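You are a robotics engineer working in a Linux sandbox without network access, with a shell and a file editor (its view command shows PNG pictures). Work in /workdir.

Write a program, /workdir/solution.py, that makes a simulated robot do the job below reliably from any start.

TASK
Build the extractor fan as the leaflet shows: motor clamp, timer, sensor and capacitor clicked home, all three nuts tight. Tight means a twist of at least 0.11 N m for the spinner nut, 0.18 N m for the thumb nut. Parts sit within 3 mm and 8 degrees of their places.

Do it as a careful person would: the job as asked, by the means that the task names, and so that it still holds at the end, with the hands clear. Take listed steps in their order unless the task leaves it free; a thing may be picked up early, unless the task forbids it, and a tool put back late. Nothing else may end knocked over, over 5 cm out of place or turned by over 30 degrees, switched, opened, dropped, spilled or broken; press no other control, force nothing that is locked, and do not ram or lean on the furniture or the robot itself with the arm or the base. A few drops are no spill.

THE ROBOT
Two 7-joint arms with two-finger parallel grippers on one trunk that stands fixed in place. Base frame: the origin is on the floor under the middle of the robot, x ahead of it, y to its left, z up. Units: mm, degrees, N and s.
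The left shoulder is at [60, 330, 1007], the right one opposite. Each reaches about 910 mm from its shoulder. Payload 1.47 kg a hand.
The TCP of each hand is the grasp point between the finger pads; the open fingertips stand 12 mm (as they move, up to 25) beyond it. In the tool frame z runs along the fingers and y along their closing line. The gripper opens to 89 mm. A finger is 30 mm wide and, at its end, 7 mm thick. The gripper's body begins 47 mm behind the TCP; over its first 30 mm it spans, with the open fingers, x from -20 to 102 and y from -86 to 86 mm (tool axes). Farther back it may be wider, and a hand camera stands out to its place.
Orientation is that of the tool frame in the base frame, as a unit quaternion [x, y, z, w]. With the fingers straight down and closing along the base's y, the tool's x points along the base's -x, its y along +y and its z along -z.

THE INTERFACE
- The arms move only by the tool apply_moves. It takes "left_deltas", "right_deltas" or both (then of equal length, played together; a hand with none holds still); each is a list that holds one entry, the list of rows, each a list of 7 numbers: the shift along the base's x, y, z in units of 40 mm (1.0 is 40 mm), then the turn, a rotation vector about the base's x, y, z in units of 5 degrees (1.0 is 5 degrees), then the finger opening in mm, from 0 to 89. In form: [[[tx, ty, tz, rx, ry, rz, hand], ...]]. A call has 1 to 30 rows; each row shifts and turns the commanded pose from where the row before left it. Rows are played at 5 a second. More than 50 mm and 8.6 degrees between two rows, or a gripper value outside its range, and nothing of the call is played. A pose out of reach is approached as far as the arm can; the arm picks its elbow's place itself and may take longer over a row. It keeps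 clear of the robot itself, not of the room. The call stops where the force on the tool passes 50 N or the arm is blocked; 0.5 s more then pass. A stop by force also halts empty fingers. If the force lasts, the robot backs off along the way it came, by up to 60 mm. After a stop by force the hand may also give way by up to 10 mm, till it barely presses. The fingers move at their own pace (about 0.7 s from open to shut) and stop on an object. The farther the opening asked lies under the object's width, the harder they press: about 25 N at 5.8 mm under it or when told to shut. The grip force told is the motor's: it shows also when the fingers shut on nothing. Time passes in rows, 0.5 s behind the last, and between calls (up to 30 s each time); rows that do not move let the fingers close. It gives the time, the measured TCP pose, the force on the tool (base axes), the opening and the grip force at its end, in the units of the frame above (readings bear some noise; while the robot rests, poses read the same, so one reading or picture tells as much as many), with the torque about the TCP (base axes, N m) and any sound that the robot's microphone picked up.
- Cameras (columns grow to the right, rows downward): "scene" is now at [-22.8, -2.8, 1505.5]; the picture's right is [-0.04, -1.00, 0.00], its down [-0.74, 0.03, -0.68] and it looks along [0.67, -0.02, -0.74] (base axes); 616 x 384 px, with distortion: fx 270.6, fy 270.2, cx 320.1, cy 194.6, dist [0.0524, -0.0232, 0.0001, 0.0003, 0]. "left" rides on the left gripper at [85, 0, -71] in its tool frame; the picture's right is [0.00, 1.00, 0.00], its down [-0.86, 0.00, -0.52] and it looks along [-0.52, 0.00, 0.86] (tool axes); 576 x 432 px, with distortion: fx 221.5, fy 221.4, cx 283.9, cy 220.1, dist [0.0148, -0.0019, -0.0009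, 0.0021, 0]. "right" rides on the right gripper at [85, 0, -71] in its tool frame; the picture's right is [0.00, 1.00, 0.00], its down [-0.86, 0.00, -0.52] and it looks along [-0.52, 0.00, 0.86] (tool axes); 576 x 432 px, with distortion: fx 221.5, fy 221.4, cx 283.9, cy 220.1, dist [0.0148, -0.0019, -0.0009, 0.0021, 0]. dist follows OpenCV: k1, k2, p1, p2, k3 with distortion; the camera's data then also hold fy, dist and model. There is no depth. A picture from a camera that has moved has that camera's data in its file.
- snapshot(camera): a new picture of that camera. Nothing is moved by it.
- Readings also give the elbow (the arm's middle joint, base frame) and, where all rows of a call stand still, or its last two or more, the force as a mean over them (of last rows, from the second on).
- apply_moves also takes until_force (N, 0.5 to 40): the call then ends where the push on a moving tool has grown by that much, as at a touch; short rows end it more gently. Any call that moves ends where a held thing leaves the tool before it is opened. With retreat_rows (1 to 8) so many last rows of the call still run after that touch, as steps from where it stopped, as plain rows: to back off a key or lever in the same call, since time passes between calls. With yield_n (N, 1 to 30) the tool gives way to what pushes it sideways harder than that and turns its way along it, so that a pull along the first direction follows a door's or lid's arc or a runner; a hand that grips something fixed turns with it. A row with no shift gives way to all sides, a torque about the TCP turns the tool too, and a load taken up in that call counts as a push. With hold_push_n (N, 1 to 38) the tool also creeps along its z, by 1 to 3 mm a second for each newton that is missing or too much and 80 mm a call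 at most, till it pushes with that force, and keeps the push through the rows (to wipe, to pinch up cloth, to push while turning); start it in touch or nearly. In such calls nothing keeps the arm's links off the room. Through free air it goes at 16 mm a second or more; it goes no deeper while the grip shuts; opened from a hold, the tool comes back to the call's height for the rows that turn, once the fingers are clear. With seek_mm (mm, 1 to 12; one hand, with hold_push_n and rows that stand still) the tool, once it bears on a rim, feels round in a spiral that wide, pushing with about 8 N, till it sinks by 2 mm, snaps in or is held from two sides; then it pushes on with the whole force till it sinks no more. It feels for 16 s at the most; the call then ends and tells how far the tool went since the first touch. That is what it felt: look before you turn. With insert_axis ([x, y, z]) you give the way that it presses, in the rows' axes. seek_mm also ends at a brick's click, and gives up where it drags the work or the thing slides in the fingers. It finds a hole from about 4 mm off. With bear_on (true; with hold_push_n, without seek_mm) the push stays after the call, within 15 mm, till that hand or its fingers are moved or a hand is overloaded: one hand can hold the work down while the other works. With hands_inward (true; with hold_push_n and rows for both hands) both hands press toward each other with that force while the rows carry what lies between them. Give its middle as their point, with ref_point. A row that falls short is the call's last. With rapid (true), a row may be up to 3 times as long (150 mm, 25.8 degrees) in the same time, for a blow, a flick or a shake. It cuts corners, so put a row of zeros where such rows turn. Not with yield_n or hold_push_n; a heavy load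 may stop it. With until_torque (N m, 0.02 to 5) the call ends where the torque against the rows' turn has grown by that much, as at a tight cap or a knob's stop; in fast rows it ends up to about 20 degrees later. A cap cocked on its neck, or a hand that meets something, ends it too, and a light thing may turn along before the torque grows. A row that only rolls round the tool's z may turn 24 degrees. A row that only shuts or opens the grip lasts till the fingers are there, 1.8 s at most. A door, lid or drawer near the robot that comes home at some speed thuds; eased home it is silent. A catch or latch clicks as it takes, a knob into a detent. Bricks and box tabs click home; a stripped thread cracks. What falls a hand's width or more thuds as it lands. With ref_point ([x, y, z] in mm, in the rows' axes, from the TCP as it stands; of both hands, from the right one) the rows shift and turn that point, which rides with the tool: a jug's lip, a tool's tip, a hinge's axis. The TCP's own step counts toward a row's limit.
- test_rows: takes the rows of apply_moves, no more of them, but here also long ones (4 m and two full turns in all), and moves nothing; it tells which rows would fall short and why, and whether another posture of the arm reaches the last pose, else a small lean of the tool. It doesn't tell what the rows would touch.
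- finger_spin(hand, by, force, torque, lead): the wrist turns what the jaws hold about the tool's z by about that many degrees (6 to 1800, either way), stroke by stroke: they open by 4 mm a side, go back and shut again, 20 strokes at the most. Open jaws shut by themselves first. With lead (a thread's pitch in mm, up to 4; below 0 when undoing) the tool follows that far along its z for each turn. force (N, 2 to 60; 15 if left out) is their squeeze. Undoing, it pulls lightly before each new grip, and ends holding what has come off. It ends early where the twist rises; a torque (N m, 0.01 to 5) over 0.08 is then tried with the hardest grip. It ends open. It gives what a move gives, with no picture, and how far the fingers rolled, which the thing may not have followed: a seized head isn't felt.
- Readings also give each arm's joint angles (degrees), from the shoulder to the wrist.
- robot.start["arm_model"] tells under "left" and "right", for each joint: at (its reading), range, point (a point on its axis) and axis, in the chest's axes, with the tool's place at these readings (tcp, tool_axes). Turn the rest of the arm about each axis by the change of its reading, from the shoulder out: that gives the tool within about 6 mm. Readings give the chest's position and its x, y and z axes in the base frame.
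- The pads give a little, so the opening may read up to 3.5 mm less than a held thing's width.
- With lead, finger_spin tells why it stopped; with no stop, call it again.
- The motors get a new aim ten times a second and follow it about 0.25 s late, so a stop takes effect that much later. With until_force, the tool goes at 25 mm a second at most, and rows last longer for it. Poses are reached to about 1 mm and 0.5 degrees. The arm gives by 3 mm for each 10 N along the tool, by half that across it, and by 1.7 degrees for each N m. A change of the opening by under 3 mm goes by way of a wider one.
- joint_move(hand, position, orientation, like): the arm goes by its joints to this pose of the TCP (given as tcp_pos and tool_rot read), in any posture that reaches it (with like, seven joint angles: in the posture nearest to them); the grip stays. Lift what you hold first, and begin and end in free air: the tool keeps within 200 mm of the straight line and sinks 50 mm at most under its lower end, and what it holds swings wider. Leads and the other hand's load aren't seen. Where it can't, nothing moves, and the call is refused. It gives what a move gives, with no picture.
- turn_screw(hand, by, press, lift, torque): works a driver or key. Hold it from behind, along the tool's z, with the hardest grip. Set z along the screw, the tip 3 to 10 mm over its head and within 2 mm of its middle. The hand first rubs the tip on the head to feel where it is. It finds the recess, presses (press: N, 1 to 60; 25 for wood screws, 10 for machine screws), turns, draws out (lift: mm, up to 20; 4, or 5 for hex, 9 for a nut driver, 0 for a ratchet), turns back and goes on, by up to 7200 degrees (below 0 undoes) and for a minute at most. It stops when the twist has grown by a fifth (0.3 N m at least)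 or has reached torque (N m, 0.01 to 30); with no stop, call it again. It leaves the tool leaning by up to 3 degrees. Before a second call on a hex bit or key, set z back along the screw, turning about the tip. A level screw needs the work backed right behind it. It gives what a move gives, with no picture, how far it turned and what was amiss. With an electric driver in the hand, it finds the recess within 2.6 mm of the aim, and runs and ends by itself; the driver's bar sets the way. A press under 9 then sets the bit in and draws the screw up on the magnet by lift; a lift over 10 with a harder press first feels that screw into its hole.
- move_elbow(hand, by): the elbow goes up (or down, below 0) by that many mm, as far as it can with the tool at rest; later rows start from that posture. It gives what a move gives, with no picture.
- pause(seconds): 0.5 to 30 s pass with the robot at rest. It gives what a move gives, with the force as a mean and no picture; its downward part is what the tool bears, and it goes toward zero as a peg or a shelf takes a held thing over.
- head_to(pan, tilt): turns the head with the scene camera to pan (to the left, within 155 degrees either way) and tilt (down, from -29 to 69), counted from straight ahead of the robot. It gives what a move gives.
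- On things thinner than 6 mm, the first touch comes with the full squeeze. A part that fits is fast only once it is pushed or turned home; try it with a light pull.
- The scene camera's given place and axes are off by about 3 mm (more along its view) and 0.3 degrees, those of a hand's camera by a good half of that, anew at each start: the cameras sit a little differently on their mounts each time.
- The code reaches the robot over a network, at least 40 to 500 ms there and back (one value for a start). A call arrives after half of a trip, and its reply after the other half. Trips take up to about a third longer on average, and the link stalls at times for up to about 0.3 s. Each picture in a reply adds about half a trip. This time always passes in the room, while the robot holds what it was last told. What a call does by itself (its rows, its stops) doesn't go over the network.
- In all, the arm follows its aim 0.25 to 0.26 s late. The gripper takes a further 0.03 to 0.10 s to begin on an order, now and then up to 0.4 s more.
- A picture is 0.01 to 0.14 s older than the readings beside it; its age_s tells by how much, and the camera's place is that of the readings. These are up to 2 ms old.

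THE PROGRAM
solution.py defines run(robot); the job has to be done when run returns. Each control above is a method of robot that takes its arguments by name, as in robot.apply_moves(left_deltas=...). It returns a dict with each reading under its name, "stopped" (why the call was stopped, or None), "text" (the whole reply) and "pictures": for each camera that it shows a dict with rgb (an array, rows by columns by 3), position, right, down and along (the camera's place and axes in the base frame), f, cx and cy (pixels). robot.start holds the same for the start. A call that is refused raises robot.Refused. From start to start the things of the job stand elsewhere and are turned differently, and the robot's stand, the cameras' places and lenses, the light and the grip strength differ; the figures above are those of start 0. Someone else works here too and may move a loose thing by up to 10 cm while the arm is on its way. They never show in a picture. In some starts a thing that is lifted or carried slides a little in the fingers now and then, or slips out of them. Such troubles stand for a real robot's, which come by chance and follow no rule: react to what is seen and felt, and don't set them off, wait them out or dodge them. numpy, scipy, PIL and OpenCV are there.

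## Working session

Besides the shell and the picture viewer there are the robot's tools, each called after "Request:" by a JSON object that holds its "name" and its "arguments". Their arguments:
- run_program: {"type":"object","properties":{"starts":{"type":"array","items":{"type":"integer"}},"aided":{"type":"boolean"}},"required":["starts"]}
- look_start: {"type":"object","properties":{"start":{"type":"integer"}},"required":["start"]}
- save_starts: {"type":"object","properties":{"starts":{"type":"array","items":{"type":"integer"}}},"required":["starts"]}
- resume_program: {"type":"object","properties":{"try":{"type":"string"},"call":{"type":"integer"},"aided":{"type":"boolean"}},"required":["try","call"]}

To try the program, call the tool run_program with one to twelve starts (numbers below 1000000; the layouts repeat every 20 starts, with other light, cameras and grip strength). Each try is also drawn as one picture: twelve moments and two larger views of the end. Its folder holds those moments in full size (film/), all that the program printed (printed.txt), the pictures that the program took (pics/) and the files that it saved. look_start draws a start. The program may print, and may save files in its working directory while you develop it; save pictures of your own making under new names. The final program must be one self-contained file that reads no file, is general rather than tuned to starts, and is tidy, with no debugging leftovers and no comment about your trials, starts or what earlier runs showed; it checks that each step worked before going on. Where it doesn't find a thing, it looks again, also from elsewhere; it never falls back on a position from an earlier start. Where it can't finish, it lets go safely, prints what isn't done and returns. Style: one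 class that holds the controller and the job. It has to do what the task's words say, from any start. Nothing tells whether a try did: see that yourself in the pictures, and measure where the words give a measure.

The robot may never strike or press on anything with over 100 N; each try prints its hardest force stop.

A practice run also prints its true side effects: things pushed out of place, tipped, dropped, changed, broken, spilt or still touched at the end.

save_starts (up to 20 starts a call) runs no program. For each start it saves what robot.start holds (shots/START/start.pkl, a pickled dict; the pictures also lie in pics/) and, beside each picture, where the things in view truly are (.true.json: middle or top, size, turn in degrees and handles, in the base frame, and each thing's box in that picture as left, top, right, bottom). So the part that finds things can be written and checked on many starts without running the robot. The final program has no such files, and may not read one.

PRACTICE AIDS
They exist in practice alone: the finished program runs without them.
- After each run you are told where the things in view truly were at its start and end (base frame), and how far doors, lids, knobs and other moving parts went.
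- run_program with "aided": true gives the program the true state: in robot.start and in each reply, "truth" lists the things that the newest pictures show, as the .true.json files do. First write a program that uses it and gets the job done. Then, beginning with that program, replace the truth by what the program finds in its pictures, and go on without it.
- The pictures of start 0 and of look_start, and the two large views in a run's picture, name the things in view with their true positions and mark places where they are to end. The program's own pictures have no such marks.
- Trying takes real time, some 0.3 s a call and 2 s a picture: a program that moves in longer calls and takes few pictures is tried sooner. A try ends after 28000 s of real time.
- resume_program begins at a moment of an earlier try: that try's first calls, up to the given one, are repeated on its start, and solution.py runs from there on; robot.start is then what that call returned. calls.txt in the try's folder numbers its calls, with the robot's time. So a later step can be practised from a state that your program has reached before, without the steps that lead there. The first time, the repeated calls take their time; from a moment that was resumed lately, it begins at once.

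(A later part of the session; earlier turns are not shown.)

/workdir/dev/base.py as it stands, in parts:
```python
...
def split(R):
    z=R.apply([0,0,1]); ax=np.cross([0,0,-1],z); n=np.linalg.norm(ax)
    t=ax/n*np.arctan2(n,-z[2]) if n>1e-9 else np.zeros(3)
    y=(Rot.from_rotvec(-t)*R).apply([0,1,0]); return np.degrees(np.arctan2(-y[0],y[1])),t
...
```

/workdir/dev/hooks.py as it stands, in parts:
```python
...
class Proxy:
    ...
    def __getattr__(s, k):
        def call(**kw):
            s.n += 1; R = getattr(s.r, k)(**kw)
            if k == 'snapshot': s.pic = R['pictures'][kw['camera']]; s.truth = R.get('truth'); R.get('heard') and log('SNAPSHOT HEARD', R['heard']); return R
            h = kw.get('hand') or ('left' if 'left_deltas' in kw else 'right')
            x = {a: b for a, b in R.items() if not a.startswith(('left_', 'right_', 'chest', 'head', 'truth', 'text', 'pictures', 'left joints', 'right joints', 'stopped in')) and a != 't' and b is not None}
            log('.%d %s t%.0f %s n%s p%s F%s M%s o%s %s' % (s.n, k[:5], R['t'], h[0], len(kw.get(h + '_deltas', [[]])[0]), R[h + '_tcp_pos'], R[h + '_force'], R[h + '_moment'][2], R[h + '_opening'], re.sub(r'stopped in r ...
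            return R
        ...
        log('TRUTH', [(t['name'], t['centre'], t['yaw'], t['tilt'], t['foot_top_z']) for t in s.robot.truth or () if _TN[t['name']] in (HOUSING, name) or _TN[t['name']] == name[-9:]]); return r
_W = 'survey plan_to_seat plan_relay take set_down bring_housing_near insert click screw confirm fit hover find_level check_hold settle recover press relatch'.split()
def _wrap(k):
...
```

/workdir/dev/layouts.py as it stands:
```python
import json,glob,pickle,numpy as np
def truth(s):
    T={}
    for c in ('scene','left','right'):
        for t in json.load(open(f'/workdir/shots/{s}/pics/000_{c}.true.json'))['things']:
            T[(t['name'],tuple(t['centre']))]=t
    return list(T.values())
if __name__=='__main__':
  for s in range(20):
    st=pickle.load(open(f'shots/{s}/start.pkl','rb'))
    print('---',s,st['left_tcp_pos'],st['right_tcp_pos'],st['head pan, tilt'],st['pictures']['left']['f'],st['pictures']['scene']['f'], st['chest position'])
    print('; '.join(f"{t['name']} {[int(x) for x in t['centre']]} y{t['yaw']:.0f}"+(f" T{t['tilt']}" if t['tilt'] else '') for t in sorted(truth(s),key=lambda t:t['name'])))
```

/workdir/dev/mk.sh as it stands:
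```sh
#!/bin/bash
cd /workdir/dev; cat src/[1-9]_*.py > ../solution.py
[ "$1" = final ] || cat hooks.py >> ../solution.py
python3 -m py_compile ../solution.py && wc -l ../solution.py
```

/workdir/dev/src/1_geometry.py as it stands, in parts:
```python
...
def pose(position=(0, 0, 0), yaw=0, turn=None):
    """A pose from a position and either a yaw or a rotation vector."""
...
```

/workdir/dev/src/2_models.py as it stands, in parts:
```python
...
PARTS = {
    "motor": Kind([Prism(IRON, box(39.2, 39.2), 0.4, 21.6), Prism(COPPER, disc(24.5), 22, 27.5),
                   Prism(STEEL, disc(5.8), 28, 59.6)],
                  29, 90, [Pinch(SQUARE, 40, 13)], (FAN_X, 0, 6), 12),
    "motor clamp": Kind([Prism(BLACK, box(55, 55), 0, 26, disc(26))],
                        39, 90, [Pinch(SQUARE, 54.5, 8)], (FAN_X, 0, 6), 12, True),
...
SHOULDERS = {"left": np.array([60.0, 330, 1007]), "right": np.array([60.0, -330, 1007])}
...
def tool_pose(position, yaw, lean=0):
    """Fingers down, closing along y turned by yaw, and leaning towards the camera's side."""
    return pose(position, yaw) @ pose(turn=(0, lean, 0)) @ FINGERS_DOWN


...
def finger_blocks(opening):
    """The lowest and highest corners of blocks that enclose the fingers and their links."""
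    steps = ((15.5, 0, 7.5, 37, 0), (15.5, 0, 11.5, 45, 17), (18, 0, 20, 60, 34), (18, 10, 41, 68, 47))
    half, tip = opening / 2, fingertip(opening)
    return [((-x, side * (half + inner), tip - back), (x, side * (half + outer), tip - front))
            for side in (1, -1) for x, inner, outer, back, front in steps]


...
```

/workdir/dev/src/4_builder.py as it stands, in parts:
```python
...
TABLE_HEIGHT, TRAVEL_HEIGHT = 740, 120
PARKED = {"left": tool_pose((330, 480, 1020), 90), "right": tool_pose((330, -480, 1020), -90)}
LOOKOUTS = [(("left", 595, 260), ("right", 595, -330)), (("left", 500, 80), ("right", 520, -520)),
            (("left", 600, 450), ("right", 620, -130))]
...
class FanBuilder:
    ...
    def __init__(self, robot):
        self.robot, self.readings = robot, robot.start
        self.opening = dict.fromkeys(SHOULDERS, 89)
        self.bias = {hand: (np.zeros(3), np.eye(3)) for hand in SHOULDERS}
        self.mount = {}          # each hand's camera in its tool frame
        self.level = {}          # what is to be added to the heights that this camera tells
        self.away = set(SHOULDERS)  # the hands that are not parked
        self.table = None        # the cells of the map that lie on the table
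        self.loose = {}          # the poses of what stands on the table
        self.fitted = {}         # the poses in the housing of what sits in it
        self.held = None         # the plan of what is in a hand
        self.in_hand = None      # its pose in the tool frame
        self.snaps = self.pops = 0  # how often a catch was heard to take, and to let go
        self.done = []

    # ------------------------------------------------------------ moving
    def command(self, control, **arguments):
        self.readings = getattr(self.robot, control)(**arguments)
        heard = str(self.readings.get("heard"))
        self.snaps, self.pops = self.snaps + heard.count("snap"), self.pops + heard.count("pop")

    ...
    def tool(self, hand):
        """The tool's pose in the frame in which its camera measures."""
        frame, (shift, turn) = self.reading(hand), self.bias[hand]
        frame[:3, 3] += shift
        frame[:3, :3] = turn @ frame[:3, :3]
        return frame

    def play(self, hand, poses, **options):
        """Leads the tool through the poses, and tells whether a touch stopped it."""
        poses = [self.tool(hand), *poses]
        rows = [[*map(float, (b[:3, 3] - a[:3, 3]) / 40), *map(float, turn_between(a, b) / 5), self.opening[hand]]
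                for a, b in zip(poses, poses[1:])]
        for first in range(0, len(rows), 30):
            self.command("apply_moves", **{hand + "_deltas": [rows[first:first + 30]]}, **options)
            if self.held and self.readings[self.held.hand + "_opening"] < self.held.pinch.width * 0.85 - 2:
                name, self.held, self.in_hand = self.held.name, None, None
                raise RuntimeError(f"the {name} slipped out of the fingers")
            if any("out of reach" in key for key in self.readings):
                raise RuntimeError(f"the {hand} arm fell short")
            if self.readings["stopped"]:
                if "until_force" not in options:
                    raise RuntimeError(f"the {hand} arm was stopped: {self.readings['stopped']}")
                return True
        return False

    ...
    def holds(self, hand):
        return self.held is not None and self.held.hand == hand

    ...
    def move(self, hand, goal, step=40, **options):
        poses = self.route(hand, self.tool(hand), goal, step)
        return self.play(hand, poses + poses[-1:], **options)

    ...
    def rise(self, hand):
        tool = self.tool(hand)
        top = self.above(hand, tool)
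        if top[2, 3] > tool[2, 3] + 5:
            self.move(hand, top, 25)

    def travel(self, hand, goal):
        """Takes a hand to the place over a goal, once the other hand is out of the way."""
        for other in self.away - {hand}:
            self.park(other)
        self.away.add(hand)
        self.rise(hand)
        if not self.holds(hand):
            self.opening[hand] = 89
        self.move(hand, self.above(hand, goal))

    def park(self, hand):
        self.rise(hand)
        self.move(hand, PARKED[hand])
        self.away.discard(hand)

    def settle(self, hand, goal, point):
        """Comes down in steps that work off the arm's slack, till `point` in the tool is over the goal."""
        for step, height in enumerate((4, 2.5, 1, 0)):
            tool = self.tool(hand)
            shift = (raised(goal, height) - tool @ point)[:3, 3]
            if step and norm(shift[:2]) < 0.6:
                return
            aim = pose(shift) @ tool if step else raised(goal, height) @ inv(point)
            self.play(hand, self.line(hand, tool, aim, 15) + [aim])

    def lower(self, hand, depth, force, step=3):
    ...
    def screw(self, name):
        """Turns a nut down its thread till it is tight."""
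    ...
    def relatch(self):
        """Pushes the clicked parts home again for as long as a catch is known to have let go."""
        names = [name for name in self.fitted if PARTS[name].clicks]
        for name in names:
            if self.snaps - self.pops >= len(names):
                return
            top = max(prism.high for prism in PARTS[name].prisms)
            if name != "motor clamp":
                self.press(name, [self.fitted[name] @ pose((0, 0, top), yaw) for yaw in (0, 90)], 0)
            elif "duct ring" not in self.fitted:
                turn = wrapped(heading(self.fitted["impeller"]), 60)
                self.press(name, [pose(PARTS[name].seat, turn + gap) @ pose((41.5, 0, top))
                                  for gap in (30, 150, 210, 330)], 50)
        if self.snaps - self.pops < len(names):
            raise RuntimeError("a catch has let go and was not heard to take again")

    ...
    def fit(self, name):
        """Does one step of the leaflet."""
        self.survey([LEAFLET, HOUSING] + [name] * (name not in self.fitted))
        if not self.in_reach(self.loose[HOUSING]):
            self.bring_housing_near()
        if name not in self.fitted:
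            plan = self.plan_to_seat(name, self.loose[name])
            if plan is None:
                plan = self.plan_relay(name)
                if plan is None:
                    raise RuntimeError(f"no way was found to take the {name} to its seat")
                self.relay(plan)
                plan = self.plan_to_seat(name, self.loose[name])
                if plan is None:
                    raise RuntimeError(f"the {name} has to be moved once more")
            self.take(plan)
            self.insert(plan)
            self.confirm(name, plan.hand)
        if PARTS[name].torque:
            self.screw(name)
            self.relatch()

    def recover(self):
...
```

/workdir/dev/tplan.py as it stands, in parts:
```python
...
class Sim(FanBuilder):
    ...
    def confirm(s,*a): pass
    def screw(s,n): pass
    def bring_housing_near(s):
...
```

```bash
cd /workdir/dev && cp -r src src_bak1 && python3 - <<'E'
import re
p='src/4_builder.py'; s=open(p).read()
s=s.replace('''PARKED = {"left": tool_pose((330, 480, 1020), 90), "right": tool_pose((330, -480, 1020), -90)}
''','''PARKED = {"left": tool_pose((400, 680, 1020), 225), "right": tool_pose((400, -680, 1020), 135)}
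EASY_POSTURE = [-46, 12, 0, 108, 0, 60, 0]
''')
s=s.replace('''        self.away = set(SHOULDERS)  # the hands that are not parked
''','''        self.away = set(SHOULDERS)  # the hands that are not parked
        self.cramped = set()     # the arms that fell short of a pose
''')
s=s.replace('''            if any("out of reach" in key for key in self.readings):
                raise''','''            if any("out of reach" in key for key in self.readings):
                self.cramped.add(hand)
                raise''')
s=s.replace('''        self.away.add(hand)
        self.rise(hand)
        if not self.holds(hand):''','''        if hand in self.cramped or abs(self.readings[hand + "_joint angles"][2]) > 100:
            self.park(hand)
        self.away.add(hand)
        self.rise(hand)
        if not self.holds(hand):''')
s=s.replace('''    def park(self, hand):
        self.rise(hand)
        self.move(hand, PARKED[hand])
        self.away.discard(hand)
''','''    def park(self, hand):
        """Takes a hand aside, and its arm back into an easy posture."""
        place = PARKED[hand]
        try:
            self.rise(hand)
            self.move(hand, place)
        except RuntimeError:
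            if hand not in self.cramped or self.tool(hand)[2, 3] < TABLE_HEIGHT + TRAVEL_HEIGHT + 20:
                raise
        if abs(np.subtract(self.readings[hand + "_joint angles"], EASY_POSTURE)).max() > 40:
            self.command("joint_move", hand=hand, position=place[:3, 3].tolist(), like=EASY_POSTURE,
                         orientation=Rotation.from_matrix(place[:3, :3]).as_quat().tolist())
        self.cramped.discard(hand)
        self.away.discard(hand)
''')
s=s.replace('''pose((41.5, 0, top))
                                  for gap in (30, 150, 210, 330)], 50)''','''pose((radius, 0, top))
                                  for radius in (41.5, 40, 43) for gap in (150, 330)], 50)''')
s=s.replace('''        if PARTS[name].torque:
            self.screw(name)
            self.relatch()
''','''        if PARTS[name].torque and name not in self.tight:
            self.screw(name)
            self.tight.add(name)
        self.relatch()
''')
s=s.replace('''        self.done = []
''','''        self.tight = set()
        self.done = []
''')
open(p,'w').write(s)
p='src/2_models.py'; s=open(p).read()
s=s.replace("(18, 0, 20, 60, 34), (18, 10, 41, 68, 47))","(22.5, 0, 20, 60, 34), (22.5, 10, 41, 68, 47))")
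open(p,'w').write(s)
p='hooks.py'; s=open(p).read()
s=s.replace("""R[h + '_opening'], re.sub(""","""str(R[h + '_opening']) + (' q%s' % [round(q) for q in R[h + '_joint angles']] if k != 'apply_moves' or len(kw[h + '_deltas'][0]) > 7 else ''), re.sub(""")
s=s.replace("press relatch'.split()","press relatch park'.split()")
open(p,'w').write(s)
E
sed -i 's/def screw(s,n): pass/def screw(s,n): pass\n    def relatch(s): pass/' tplan.py
./mk.sh; (python3 tplan.py 0 1 2 3 4 5 6 7 8 9 > /tmp/a.txt & python3 tplan.py 10 11 12 13 14 15 16 17 18 19 > /tmp/b.txt; wait); cat /tmp/a.txt /tmp/b.txt | cut -c1-230
```

```text
1378 ../solution.py
0 2s 0 mtor:r0 mamp:r16 tmer:r0 ssor:r0 ctor:r16 iler:l16 snut:l16 ding:l16 glle:r16 fnut:r8 snut:r0
1 4s 0 mtor:r0 mamp:r0 tmer:r8 ssor:r0 ctor:r0 iler:r0 snut:r0 ding:r0 glle:r0 fnut:r0 snut:r8
2 3s 0 mtor:l0 mamp:r0 tmer:r0 ssor:r8 ctor:r0 iler:l0 snut:l0 ding:l0 glle:r0 fnut:r16 snut:r0
3 4s 1 mtor:r0 mamp:l16 tmer:r32>(650,-540) tmer:r0 ssor:r0 ctor:r16 iler:l16 snut:r0 ding:l16 glle:r0 fnut:r8 snut:r0
4 11s 2 tmer:r0>(530,-120) SLIDE r0 [-72.  24.] mtor:l0 mamp:l0 tmer:r0 ssor:l0 ctor:r0 iler:l0 snut:l24>(510,-140) snut:l0 ding:l0 glle:r0 fnut:r8 snut:r16
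5 5s 1 SLIDE r0 [-16.   0.] mtor:r0 mamp:r8 tmer:r32>(690,-480) tmer:r8 ssor:r0 ctor:r0 iler:l16 snut:l16 ding:l0 glle:r0 fnut:r0 snut:r16
6 5s 0 SLIDE r0 [-8.  0.] mtor:l8 mamp:r0 tmer:r8 ssor:r0 ctor:r0 iler:l8 snut:r0 ding:r0 glle:r0 fnut:r0 snut:r8
7 5s 1 SLIDE r0 [-32.   0.] mtor:r0 mamp:r0 tmer:r0 ssor:r0 ctor:r0 iler:r0 snut:r0 ding:l0>(570,60) ding:r0 glle:r0 fnut:r8 snut:r8
8 3s 1 mtor:l0 mamp:l0 tmer:r24>(530,120) tmer:l0 ssor:r16 ctor:r8 iler:l0 snut:l0 ding:l0 glle:r8 fnut:r0 snut:r0
9 3s 0 mtor:r16 mamp:l16 tmer:r0 ssor:r0 ctor:r0 iler:r0 snut:r0 ding:l16 glle:r8 fnut:r0 snut:r0
10 5s 2 SLIDE l0 [-16. -16.] mtor:l32>(530,60) mtor:r0 mamp:l8 tmer:r0 ssor:r0 ctor:r0 iler:l8 snut:l8 ding:l40>(550,120) ding:r0 glle:r8 fnut:r8 snut:r0
11 3s 1 mtor:r0 mamp:r0 tmer:r0 ssor:r0 ctor:r0 iler:r16 snut:r0 ding:l16 glle:r0 fnut:r0 snut:r32>(690,-460) snut:r0
12 4s 0 mtor:r0 mamp:r16 tmer:r0 ssor:r0 ctor:r0 iler:r16 snut:r0 ding:l16 glle:r16 fnut:r0 snut:r8
13 3s 0 mtor:l16 mamp:r0 tmer:r0 ssor:r16 ctor:r0 iler:r0 snut:l0 ding:l0 glle:r0 fnut:r0 snut:r0
14 4s 0 mtor:l16 mamp:r0 tmer:r0 ssor:r0 ctor:r0 iler:r0 snut:r0 ding:l0 glle:r0 fnut:r0 snut:l8
15 4s 0 mtor:r0 mamp:l8 tmer:r0 ssor:r16 ctor:r8 iler:r0 snut:l16 ding:l0 glle:r0 fnut:r0 snut:r8
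16 4s 0 mtor:r0 mamp:r0 tmer:r0 ssor:r0 ctor:r0 iler:r8 snut:r8 ding:l16 glle:r0 fnut:r0 snut:r8
17 3s 0 mtor:r0 mamp:r0 tmer:r16 ssor:r0 ctor:r0 iler:r0 snut:l8 ding:l0 glle:r0 fnut:r0 snut:r0
18 3s 0 mtor:l0 mamp:l0 tmer:r0 ssor:r8 ctor:r0 iler:l0 snut:r16 ding:l0 glle:r0 fnut:r0 snut:r8
19 4s 0 SLIDE r0 [-40.   0.] mtor:r8 mamp:r0 tmer:r0 ssor:r0 ctor:r0 iler:l8 snut:l8 ding:l0 glle:r0 fnut:r8 snut:r0
```

```bash
cd /workdir/dev && sed -i 's/heading(self.fitted\["impeller"\])/heading(self.fitted.get("impeller", np.eye(4)))/' src/4_builder.py && ./mk.sh
```

```text
1378 ../solution.py
```

Request:
{"name": "run_program", "arguments": {"starts": [45,46,47,48,49,50,51,52,53,54], "aided": true}}

```text
start 45: the program ran to its end; ended at 1172 s after 413 calls; force stops 0; side effects: none; picture: runs/016_start45/film.png
truly, at the start (base frame, mm): fan housing middle [667.0, -161.0, 787.0], turned 1.0 degrees; fan motor middle [468.0, -35.0, 770.0], turned -2.0 degrees; impeller middle [698.0, 81.0, 751.0], turned -113.0 degrees; duct ring middle [700.0, 267.0, 775.0], turned -42.0 degrees; fan grille middle [492.0, -424.0, 751.0], turned 167.0 degrees; motor clamp middle [565.0, 173.0, 753.0], turned 154.0 degrees; timer module middle [854.0, -467.0, 758.0], turned 13.0 degrees; humidity sensor middle [653.0, -379.0, 758.0], turned 24.0 degrees; capacitor middle [475.0, -201.0, 760.0], turned -115.0 degrees; spinner nut middle [587.0, 284.0, 748.0], turned 121.0 degrees; thumb nut middle [663.0, -274.0, 748.0], turned 116.0 degrees; thumb nut middle [791.0, -317.0, 748.0], turned 118.0 degrees; fan leaflet middle [943.0, -198.0, 873.0], turned -95.0 degrees
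truly, at the end (base frame, mm): fan housing middle [655.0, -161.0, 787.0], turned 3.0 degrees; impeller middle [621.0, -163.0, 785.0], turned -116.0 degrees; duct ring middle [620.0, -162.0, 781.0], turned 5.0 degrees; fan grille middle [622.0, -162.0, 827.0], turned -177.0 degrees; motor clamp middle [621.0, -163.0, 759.0], turned 93.0 degrees; timer module middle [727.0, -112.0, 764.0], turned 3.0 degrees; humidity sensor middle [731.0, -204.0, 764.0], turned 2.0 degrees; capacitor middle [729.0, -158.0, 766.0], turned -73.0 degrees; spinner nut middle [621.0, -163.0, 804.0], turned 68.0 degrees; thumb nut middle [572.0, -216.0, 829.0], turned 174.0 degrees; thumb nut middle [670.0, -110.0, 829.0], turned 109.0 degrees
capacitor: the fingers did not close on the capacitor
capacitor: the capacitor is not where it was
duct ring: the duct ring slipped out of the fingers
grille: the grille slipped out of the fingers
The fan is built.

start 46: the program ran to its end; ended at 1046 s after 303 calls; force stops 0; side effects: none; picture: runs/016_start46/film.png
truly, at the start (base frame, mm): fan housing middle [647.0, -129.0, 787.0], turned -2.0 degrees; fan motor middle [702.0, 250.0, 770.0], turned 32.0 degrees; impeller middle [694.0, 89.0, 751.0], turned 43.0 degrees; duct ring middle [524.0, 71.0, 775.0], turned 99.0 degrees; fan grille middle [693.0, -318.0, 751.0], turned -19.0 degrees; motor clamp middle [489.0, 202.0, 753.0], turned -124.0 degrees; timer module middle [518.0, -276.0, 758.0], turned -49.0 degrees; humidity sensor middle [444.0, -549.0, 758.0], turned -175.0 degrees; capacitor middle [518.0, -374.0, 760.0], turned 153.0 degrees; spinner nut middle [465.0, -172.0, 748.0], turned 113.0 degrees; thumb nut middle [515.0, -504.0, 748.0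], turned 2.0 degrees; thumb nut middle [601.0, -464.0, 748.0], turned 87.0 degrees
truly, at the end (base frame, mm): fan housing middle [639.0, -135.0, 787.0], turned -1.0 degrees; impeller middle [605.0, -135.0, 785.0], turned 0.0 degrees; duct ring middle [606.0, -134.0, 781.0], turned 84.0 degrees; fan grille middle [606.0, -135.0, 827.0], turned -1.0 degrees; motor clamp middle [605.0, -135.0, 759.0], turned 179.0 degrees; timer module middle [714.0, -91.0, 764.0], turned -1.0 degrees; humidity sensor middle [712.0, -183.0, 764.0], turned 179.0 degrees; capacitor middle [713.0, -137.0, 766.0], turned -134.0 degrees; spinner nut middle [605.0, -135.0, 804.0], turned 86.0 degrees; thumb nut middle [553.0, -185.0, 829.0], turned 46.0 degrees; thumb nut middle [657.0, -85.0, 829.0], turned 115.0 degrees
second thumb nut: the fingers did not close on the second thumb nut
second thumb nut: the second thumb nut is not where it was
The fan is built.

start 47: the program ran to its end; ended at 1020 s after 332 calls; force stops 0; side effects: none; picture: runs/016_start47/film.png
truly, at the start (base frame, mm): fan housing middle [674.0, -198.0, 787.0], turned -176.0 degrees; fan motor middle [516.0, 168.0, 770.0], turned -56.0 degrees; impeller middle [533.0, -12.0, 751.0], turned -45.0 degrees; duct ring middle [693.0, 202.0, 775.0], turned -83.0 degrees; fan grille middle [701.0, -411.0, 751.0], turned -163.0 degrees; motor clamp middle [470.0, -198.0, 753.0], turned -130.0 degrees; timer module middle [452.0, -321.0, 758.0], turned 142.0 degrees; humidity sensor middle [455.0, -426.0, 758.0], turned 108.0 degrees; capacitor middle [553.0, -349.0, 760.0], turned -15.0 degrees; spinner nut middle [440.0, 70.0, 748.0], turned -90.0 degrees; thumb nut middle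 [516.0, -290.0, 748.0], turned 23.0 degrees; thumb nut middle [536.0, -477.0, 748.0], turned -108.0 degrees
truly, at the end (base frame, mm): fan housing middle [645.0, -210.0, 787.0], turned -179.0 degrees; impeller middle [679.0, -209.0, 785.0], turned -58.0 degrees; duct ring middle [678.0, -209.0, 781.0], turned -125.0 degrees; fan grille middle [679.0, -209.0, 827.0], turned -180.0 degrees; timer module middle [571.0, -257.0, 764.0], turned -180.0 degrees; humidity sensor middle [570.0, -165.0, 764.0], turned -179.0 degrees; capacitor middle [571.0, -211.0, 766.0], turned 61.0 degrees; thumb nut middle [729.0, -157.0, 829.0], turned 9.0 degrees; thumb nut middle [628.0, -261.0, 829.0], turned -110.0 degrees
The fan is built.

start 48: the program ran to its end; ended at 1010 s after 316 calls; force stops 0; side effects: none; picture: runs/016_start48/film.png
truly, at the start (base frame, mm): fan housing middle [603.0, 10.0, 787.0], turned 35.0 degrees; fan motor middle [575.0, 244.0, 770.0], turned 160.0 degrees; impeller middle [666.0, 222.0, 751.0], turned 2.0 degrees; duct ring middle [731.0, 407.0, 775.0], turned 2.0 degrees; fan grille middle [762.0, -257.0, 751.0], turned -21.0 degrees; motor clamp middle [542.0, 369.0, 753.0], turned 99.0 degrees; timer module middle [822.0, -80.0, 758.0], turned 132.0 degrees; humidity sensor middle [808.0, -393.0, 758.0], turned 38.0 degrees; capacitor middle [568.0, -228.0, 760.0], turned -69.0 degrees; spinner nut middle [501.0, 190.0, 748.0], turned -82.0 degrees; thumb nut middle [589.0, -433.0, 748.0], turned 170.0 degrees; thumb nut middle [507.0, -201.0, 748.0], turned 179.0 degrees
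truly, at the end (base frame, mm): fan housing middle [597.0, 10.0, 787.0], turned 34.0 degrees; impeller middle [569.0, -8.0, 785.0], turned -25.0 degrees; duct ring middle [569.0, -9.0, 781.0], turned -23.0 degrees; fan grille middle [569.0, -8.0, 827.0], turned 34.0 degrees; motor clamp middle [569.0, -9.0, 759.0], turned 34.0 degrees; timer module middle [633.0, 90.0, 764.0], turned -146.0 degrees; humidity sensor middle [684.0, 14.0, 764.0], turned 34.0 degrees; capacitor middle [659.0, 52.0, 766.0], turned -50.0 degrees; spinner nut middle [569.0, -8.0, 804.0], turned -124.0 degrees; thumb nut middle [583.0, 62.0, 829.0], turned -159.0 degrees; thumb nut middle [555.0, -79.0, 829.0], turned -178.0 degrees
sensor: the fingers did not close on the sensor
sensor: the sensor is not where it was
The fan is built.

start 49: the program ran to its end; ended at 1013 s after 300 calls; force stops 0; side effects: none; picture: runs/016_start49/film.png
truly, at the start (base frame, mm): fan housing middle [640.0, -187.0, 787.0], turned 9.0 degrees; fan motor middle [678.0, 61.0, 770.0], turned 167.0 degrees; impeller middle [524.0, 33.0, 751.0], turned -6.0 degrees; duct ring middle [683.0, 186.0, 775.0], turned 26.0 degrees; fan grille middle [744.0, -458.0, 751.0], turned 52.0 degrees; motor clamp middle [600.0, 339.0, 753.0], turned -139.0 degrees; timer module middle [679.0, -24.0, 758.0], turned -85.0 degrees; humidity sensor middle [611.0, -366.0, 758.0], turned -20.0 degrees; capacitor middle [551.0, -451.0, 760.0], turned -118.0 degrees; spinner nut middle [631.0, -58.0, 748.0], turned 56.0 degrees; thumb nut middle [553.0, -331.0, 748.0], turned -127.0 degrees; thumb nut middle [527.0, -388.0, 748.0], turned 163.0 degrees
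truly, at the end (base frame, mm): fan housing middle [640.0, -186.0, 787.0], turned 10.0 degrees; impeller middle [606.0, -192.0, 785.0], turned -48.0 degrees; duct ring middle [605.0, -192.0, 781.0], turned -22.0 degrees; fan grille middle [606.0, -191.0, 827.0], turned 10.0 degrees; motor clamp middle [606.0, -192.0, 759.0], turned 100.0 degrees; timer module middle [705.0, -128.0, 764.0], turned -170.0 degrees; humidity sensor middle [720.0, -219.0, 764.0], turned 10.0 degrees; capacitor middle [713.0, -173.0, 766.0], turned -18.0 degrees; spinner nut middle [606.0, -192.0, 804.0], turned -9.0 degrees; thumb nut middle [565.0, -251.0, 829.0], turned -126.0 degrees; thumb nut middle [648.0, -133.0, 829.0], turned 171.0 degrees
motor: the fingers did not close on the motor
motor: the motor is not where it was
The fan is built.

start 50: the program ran to its end; ended at 1090 s after 361 calls; force stops 0; side effects: none; picture: runs/016_start50/film.png
truly, at the start (base frame, mm): fan housing middle [670.0, -72.0, 787.0], turned -80.0 degrees; fan motor middle [822.0, 77.0, 770.0], turned 19.0 degrees; impeller middle [600.0, 127.0, 751.0], turned 173.0 degrees; duct ring middle [926.0, 258.0, 775.0], turned 107.0 degrees; fan grille middle [762.0, -301.0, 751.0], turned 85.0 degrees; motor clamp middle [621.0, 421.0, 753.0], turned 20.0 degrees; timer module middle [495.0, -97.0, 758.0], turned -46.0 degrees; humidity sensor middle [574.0, -272.0, 758.0], turned -123.0 degrees; capacitor middle [517.0, -363.0, 760.0], turned -114.0 degrees; spinner nut middle [606.0, 252.0, 748.0], turned 39.0 degrees; thumb nut middle [654.0, -395.0, 748.0], turned -167.0 degrees; thumb nut middle [576.0, -362.0, 748.0], turned 142.0 degrees
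truly, at the end (base frame, mm): fan housing middle [652.0, -78.0, 787.0], turned -74.0 degrees; impeller middle [642.0, -45.0, 785.0], turned 167.0 degrees; duct ring middle [643.0, -45.0, 781.0], turned 62.0 degrees; fan grille middle [643.0, -45.0, 827.0], turned 106.0 degrees; motor clamp middle [642.0, -45.0, 759.0], turned -74.0 degrees; timer module middle [717.0, -136.0, 764.0], turned -74.0 degrees; humidity sensor middle [628.0, -162.0, 764.0], turned -74.0 degrees; capacitor middle [673.0, -149.0, 766.0], turned -98.0 degrees; spinner nut middle [642.0, -45.0, 804.0], turned 18.0 degrees; thumb nut middle [579.0, -11.0, 829.0], turned -149.0 degrees; thumb nut middle [706.0, -80.0, 829.0], turned 146.0 degrees
The fan is built.

start 51: the program ran to its end; ended at 852 s after 435 calls; force stops 0; side effects: none; picture: runs/016_start51/film.png
truly, at the start (base frame, mm): fan housing middle [647.0, -156.0, 787.0], turned 117.0 degrees; fan motor middle [458.0, -248.0, 770.0], turned 40.0 degrees; impeller middle [724.0, 41.0, 751.0], turned -172.0 degrees; duct ring middle [710.0, 278.0, 775.0], turned -138.0 degrees; fan grille middle [695.0, -404.0, 751.0], turned 17.0 degrees; motor clamp middle [484.0, 79.0, 753.0], turned 136.0 degrees; timer module middle [567.0, -365.0, 758.0], turned 138.0 degrees; humidity sensor middle [474.0, -100.0, 758.0], turned 149.0 degrees; capacitor middle [436.0, -376.0, 760.0], turned 145.0 degrees; spinner nut middle [467.0, 155.0, 748.0], turned -39.0 degrees; thumb nut middle [527.0, -477.0, 748.0], turned -90.0 degrees; thumb nut middle [856.0, -469.0, 748.0], turned 26.0 degrees
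truly, at the end (base frame, mm): fan housing middle [648.0, -155.0, 787.0], turned 117.0 degrees; fan motor middle [663.0, -186.0, 776.0], turned 28.0 degrees; impeller middle [664.0, -186.0, 785.0], turned 178.0 degrees; duct ring middle [710.0, 278.0, 775.0], turned -138.0 degrees; fan grille middle [695.0, -404.0, 751.0], turned 17.0 degrees; motor clamp middle [663.0, -186.0, 760.0], turned 118.0 degrees; timer module middle [573.0, -110.0, 764.0], turned -63.0 degrees; humidity sensor middle [655.0, -69.0, 764.0], turned 117.0 degrees; capacitor middle [614.0, -90.0, 766.0], turned 172.0 degrees; spinner nut middle [663.0, -186.0, 804.0], turned -86.0 degrees; thumb nut middle [527.0, -477.0, 748.0], turned -90.0 degrees; thumb nut middle [856.0, -469.0, 748.0], turned 26.0 degrees; fan leaflet middle [944.0, -176.0, 873.0], turned -99.0 degrees
motor: the fingers did not close on the motor
motor: the motor is not where it was
spinner nut: a catch has let go and was not heard to take again
spinner nut: a catch has let go and was not heard to take again
spinner nut: a catch has let go and was not heard to take again
spinner nut: a catch has let go and was not heard to take again
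spinner nut: a catch has let go and was not heard to take again
STOP

start 52: the program ran to its end; ended at 972 s after 304 calls; force stops 0; side effects: none; picture: runs/016_start52/film.png
truly, at the start (base frame, mm): fan housing middle [620.0, -142.0, 787.0], turned -172.0 degrees; fan motor middle [581.0, 78.0, 770.0], turned 131.0 degrees; impeller middle [687.0, 65.0, 751.0], turned -76.0 degrees; duct ring middle [643.0, 280.0, 775.0], turned 24.0 degrees; fan grille middle [816.0, -458.0, 751.0], turned -12.0 degrees; motor clamp middle [528.0, 237.0, 753.0], turned 0.0 degrees; timer module middle [567.0, -361.0, 758.0], turned 93.0 degrees; humidity sensor middle [707.0, -398.0, 758.0], turned -175.0 degrees; capacitor middle [651.0, -497.0, 760.0], turned 84.0 degrees; spinner nut middle [493.0, 17.0, 748.0], turned -161.0 degrees; thumb nut middle [635.0, -614.0, 748.0], turned -67.0 degrees; thumb nut middle [708.0, -311.0, 748.0], turned -5.0 degrees
truly, at the end (base frame, mm): fan housing middle [619.0, -143.0, 787.0], turned -172.0 degrees; impeller middle [653.0, -138.0, 785.0], turned -110.0 degrees; duct ring middle [653.0, -138.0, 781.0], turned 17.0 degrees; fan grille middle [654.0, -138.0, 827.0], turned 8.0 degrees; motor clamp middle [653.0, -138.0, 759.0], turned -82.0 degrees; timer module middle [553.0, -199.0, 764.0], turned -172.0 degrees; humidity sensor middle [540.0, -108.0, 764.0], turned -172.0 degrees; capacitor middle [546.0, -153.0, 766.0], turned -178.0 degrees; spinner nut middle [653.0, -138.0, 804.0], turned 165.0 degrees; thumb nut middle [696.0, -80.0, 829.0], turned -1.0 degrees; thumb nut middle [610.0, -195.0, 829.0], turned -12.0 degrees
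motor clamp: the fingers did not close on the motor clamp
motor clamp: the motor clamp is not where it was
The fan is built.

start 53: the program ran to its end; ended at 945 s after 277 calls; force stops 0; side effects: none; picture: runs/016_start53/film.png
truly, at the start (base frame, mm): fan housing middle [497.0, 13.0, 787.0], turned 100.0 degrees; fan motor middle [738.0, 44.0, 770.0], turned -75.0 degrees; impeller middle [666.0, -80.0, 751.0], turned 70.0 degrees; duct ring middle [667.0, 331.0, 775.0], turned 88.0 degrees; fan grille middle [693.0, -250.0, 751.0], turned 67.0 degrees; motor clamp middle [474.0, 194.0, 753.0], turned -116.0 degrees; timer module middle [457.0, -308.0, 758.0], turned -126.0 degrees; humidity sensor middle [784.0, -502.0, 758.0], turned -134.0 degrees; capacitor middle [465.0, -150.0, 760.0], turned -66.0 degrees; spinner nut middle [624.0, 59.0, 748.0], turned 82.0 degrees; thumb nut middle [650.0, -406.0, 748.0], turned -10.0 degrees; thumb nut middle [521.0, -389.0, 748.0], turned -29.0 degrees
truly, at the end (base frame, mm): fan housing middle [496.0, 13.0, 787.0], turned 100.0 degrees; impeller middle [502.0, -20.0, 785.0], turned 99.0 degrees; duct ring middle [503.0, -19.0, 781.0], turned 54.0 degrees; fan grille middle [502.0, -19.0, 827.0], turned 100.0 degrees; motor clamp middle [502.0, -20.0, 759.0], turned -170.0 degrees; timer module middle [438.0, 79.0, 764.0], turned -80.0 degrees; humidity sensor middle [529.0, 94.0, 764.0], turned -80.0 degrees; capacitor middle [483.0, 86.0, 766.0], turned -71.0 degrees; spinner nut middle [502.0, -20.0, 804.0], turned 67.0 degrees; thumb nut middle [560.0, -62.0, 829.0], turned -5.0 degrees; thumb nut middle [443.0, 22.0, 829.0], turned -4.0 degrees
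The fan is built.

start 54: the program ran to its end; ended at 922 s after 462 calls; force stops 0; side effects: extractor sensor is still touched; picture: runs/016_start54/film.png
truly, at the start (base frame, mm): fan housing middle [661.0, -121.0, 787.0], turned -83.0 degrees; fan motor middle [675.0, 235.0, 770.0], turned -69.0 degrees; impeller middle [466.0, -25.0, 751.0], turned -166.0 degrees; duct ring middle [673.0, 92.0, 775.0], turned -39.0 degrees; fan grille middle [703.0, -351.0, 751.0], turned 55.0 degrees; motor clamp middle [469.0, 230.0, 753.0], turned 87.0 degrees; timer module middle [527.0, -572.0, 758.0], turned -102.0 degrees; humidity sensor middle [547.0, -379.0, 758.0], turned 52.0 degrees; capacitor middle [560.0, -478.0, 760.0], turned -78.0 degrees; spinner nut middle [557.0, 139.0, 748.0], turned 123.0 degrees; thumb nut middle [452.0, -149.0, 748.0], turned -2.0 degrees; thumb nut middle [482.0, -242.0, 748.0], turned -121.0 degrees
truly, at the end (base frame, mm): fan housing middle [662.0, -119.0, 787.0], turned -82.0 degrees; fan motor middle [657.0, -85.0, 776.0], turned -82.0 degrees; impeller middle [466.0, -25.0, 751.0], turned -166.0 degrees; duct ring middle [673.0, 92.0, 775.0], turned -39.0 degrees; fan grille middle [703.0, -351.0, 751.0], turned 55.0 degrees; motor clamp middle [657.0, -85.0, 759.0], turned 8.0 degrees; timer module middle [718.0, -186.0, 764.0], turned 98.0 degrees; humidity sensor middle [533.0, -339.0, 755.0], turned 98.0 degrees; capacitor middle [560.0, -478.0, 760.0], turned -78.0 degrees; spinner nut middle [557.0, 139.0, 748.0], turned 123.0 degrees; thumb nut middle [452.0, -149.0, 748.0], turned -2.0 degrees; thumb nut middle [482.0, -242.0, 748.0], turned -121.0 degrees; fan leaflet middle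 [931.0, -135.0, 873.0], turned -94.0 degrees
motor: the motor slipped out of the fingers
sensor: the sensor slipped out of the fingers
sensor: the sensor does not go into its seat
sensor: the sensor does not go into its seat
sensor: the sensor does not go into its seat
sensor: the sensor does not go into its seat
sensor: the sensor did not meet the table
the sensor did not meet the table
Not done: sensor, capacitor, impeller, spinner nut, duct ring, grille, first thumb nut, second thumb nut
```

```bash
cd /workdir/runs; grep -n -E "pop|snap|>press|>relatch|>screw|!" 016_start51/log.txt | cut -c1-220 | head -40
```

```text
51: !take RuntimeError('the fingers did not close on the motor')
52:!fit RuntimeError('the fingers did not close on the motor')
61: !take RuntimeError('the motor is not where it was')
62:!fit RuntimeError('the motor is not where it was')
97: >relatch
128:  .57 apply t125 r n11 p[663.2, -186.1, 775.5] F[-1.2, -0.6, 0.5] M0.11 o54.9 q[21, 43, -9, 89, 8, 50, -19] {'stopped': "TOUCH 11", 'heard': 'snap'}
139: >relatch
167:  .77 apply t161 r n8 p[572.8, -109.9, 789.1] F[-6.3, -2.1, 10.8] M0.0 o25.9 q[23, 30, 0, 107, 0, 43, -94] {'heard': 'snap'}
178: >relatch
204:  .96 apply t192 r n10 p[656.1, -68.3, 789.0] F[-0.4, 0.0, 1.2] M-0.03 o34.1 q[29, 47, -7, 78, 6, 55, -7] {'stopped': "TOUCH 10", 'heard': 'snap'}
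215: >relatch
241:  .115 apply t225 r n10 p[614.4, -89.7, 788.7] F[-0.1, 1.0, 0.3] M-0.01 o21.5 q[30, 38, -8, 94, 7, 48, -8] {'stopped': "TOUCH 10", 'heard': 'snap'}
252: >relatch
290: >relatch
325: >screw spinner nut
337:  .166 finge t305 r n0 p[663.2, -185.7, 829.1] F[-0.8, -0.3, 0.0] M-0.04 o26.0 q[43, 45, -41, 86, 32, 61, 162] {'stopped': 'it has come off its thread and is still held', 'heard': 'pop', 'fingers rolled': 180.0, 'str
342: >relatch
343:  >press motor clamp [<-70.0 20.7 32.0 y150.1 t0.0> <2.0 -20.7 32.0 y-29.9 t0.0> <-68.7 19.9 32.0 y150.1 t0.0> <0.7 -19.9 32.0 y-29.9 t0.0> <-71.3 21.4 32.0 y150.1 t0.0> <3.3 -21.4 32.0 y-29.9 t0.0>] 50
358:  >press timer [<74.0 46.0 41.4 y0.4 t0.0> <74.0 46.0 41.4 y90.4 t0.0>] 0
372:  >press sensor [<74.0 -46.0 41.4 y-179.9 t0.0> <74.0 -46.0 41.4 y-89.9 t0.0>] 0
388:  >press capacitor [<74.0 -0.0 46.0 y-90.0 t0.0> <74.0 -0.0 46.0 y-0.0 t0.0>] 0
405: !relatch RuntimeError('a catch has let go and was not heard to take again')
406:!fit RuntimeError('a catch has let go and was not heard to take again')
408: >relatch
409:  >press motor clamp [<-70.0 20.7 32.0 y150.1 t0.0> <2.0 -20.7 32.0 y-29.9 t0.0> <-68.7 19.9 32.0 y150.1 t0.0> <0.7 -19.9 32.0 y-29.9 t0.0> <-71.3 21.4 32.0 y150.1 t0.0> <3.3 -21.4 32.0 y-29.9 t0.0>] 50
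423:  >press timer [<74.0 46.0 41.4 y0.4 t0.0> <74.0 46.0 41.4 y90.4 t0.0>] 0
437:  >press sensor [<74.0 -46.0 41.4 y-179.9 t0.0> <74.0 -46.0 41.4 y-89.9 t0.0>] 0
451:  >press capacitor [<74.0 -0.0 46.0 y-90.0 t0.0> <74.0 -0.0 46.0 y-0.0 t0.0>] 0
465: !relatch RuntimeError('a catch has let go and was not heard to take again')
466:!fit RuntimeError('a catch has let go and was not heard to take again')
468: >relatch
469:  >press motor clamp [<-70.0 20.7 32.0 y150.1 t0.0> <2.0 -20.7 32.0 y-29.9 t0.0> <-68.7 19.9 32.0 y150.1 t0.0> <0.7 -19.9 32.0 y-29.9 t0.0> <-71.3 21.4 32.0 y150.1 t0.0> <3.3 -21.4 32.0 y-29.9 t0.0>] 50
483:  >press timer [<74.0 46.0 41.4 y0.4 t0.0> <74.0 46.0 41.4 y90.4 t0.0>] 0
500:  >press sensor [<74.0 -46.0 41.4 y-179.9 t0.0> <74.0 -46.0 41.4 y-89.9 t0.0>] 0
515:  >press capacitor [<74.0 -0.0 46.0 y-90.0 t0.0> <74.0 -0.0 46.0 y-0.0 t0.0>] 0
529: !relatch RuntimeError('a catch has let go and was not heard to take again')
530:!fit RuntimeError('a catch has let go and was not heard to take again')
532: >relatch
533:  >press motor clamp [<-70.0 20.7 32.0 y150.1 t0.0> <2.0 -20.7 32.0 y-29.9 t0.0> <-68.7 19.9 32.0 y150.1 t0.0> <0.7 -19.9 32.0 y-29.9 t0.0> <-71.3 21.4 32.0 y150.1 t0.0> <3.3 -21.4 32.0 y-29.9 t0.0>] 50
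547:  >press timer [<74.0 46.0 41.4 y0.4 t0.0> <74.0 46.0 41.4 y90.4 t0.0>] 0
```

```bash
cd /workdir/runs; for r in 016*; do echo "$r pops $(grep -c "pop" $r/log.txt) presses $(grep -c '>press' $r/log.txt) jm $(grep -c 'joint t' $r/log.txt) short $(grep -c 'fell short' $r/log.txt) $(tail -1 $r/log.txt | grep -o 'real.*')"; done; grep -h -A3 '>park' 016_start45/log.txt | grep -o ' [lr] n[0-9]* p\[[^]]*\].*q\[.*\]' | sed 's/F\[.* q/q/' | head -8
```

```text
016_start45 pops 1 presses 1 jm 3 short 0 real 1227 cpu 96
016_start46 pops 1 presses 1 jm 1 short 0 real 1096 cpu 87
016_start47 pops 0 presses 0 jm 1 short 0 real 1108 cpu 96
016_start48 pops 0 presses 0 jm 3 short 0 real 1089 cpu 84
016_start49 pops 1 presses 1 jm 1 short 0 real 1035 cpu 78
016_start50 pops 0 presses 0 jm 6 short 0 real 1156 cpu 94
016_start51 pops 1 presses 24 jm 0 short 0 real 833 cpu 89
016_start52 pops 1 presses 1 jm 1 short 0 real 1043 cpu 77
016_start53 pops 0 presses 0 jm 2 short 0 real 1006 cpu 74
016_start54 pops 0 presses 0 jm 2 short 0 real 926 cpu 90
 l n30 p[399.1, 682.4, 1024.2] q[-15, 2, -32, 105, 2, 73, -2]
 r n30 p[401.5, -678.7, 1020.0] q[31, 11, -82, 106, 11, 73, -9]
 r n0 p[400.1, -679.9, 1019.8] q[-42, 2, -4, 106, 0, 72, -1]
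 r n0 p[400.2, -679.9, 1019.7] q[-42, 2, -4, 106, 0, 72, -1]
 l n13 p[400.1, 677.9, 1020.7] q[-16, 2, -30, 106, 1, 72, -2]
 r n12 p[593.0, -332.2, 1071.4] q[-22, -9, 21, 118, 5, 45, -4]
 r n17 p[401.6, -679.4, 1020.2] q[-46, 2, 1, 106, 0, 72, -1]
 l n24 p[599.8, -118.4, 884.5] q[35, 58, 12, 44, -10, 80, 4]
```

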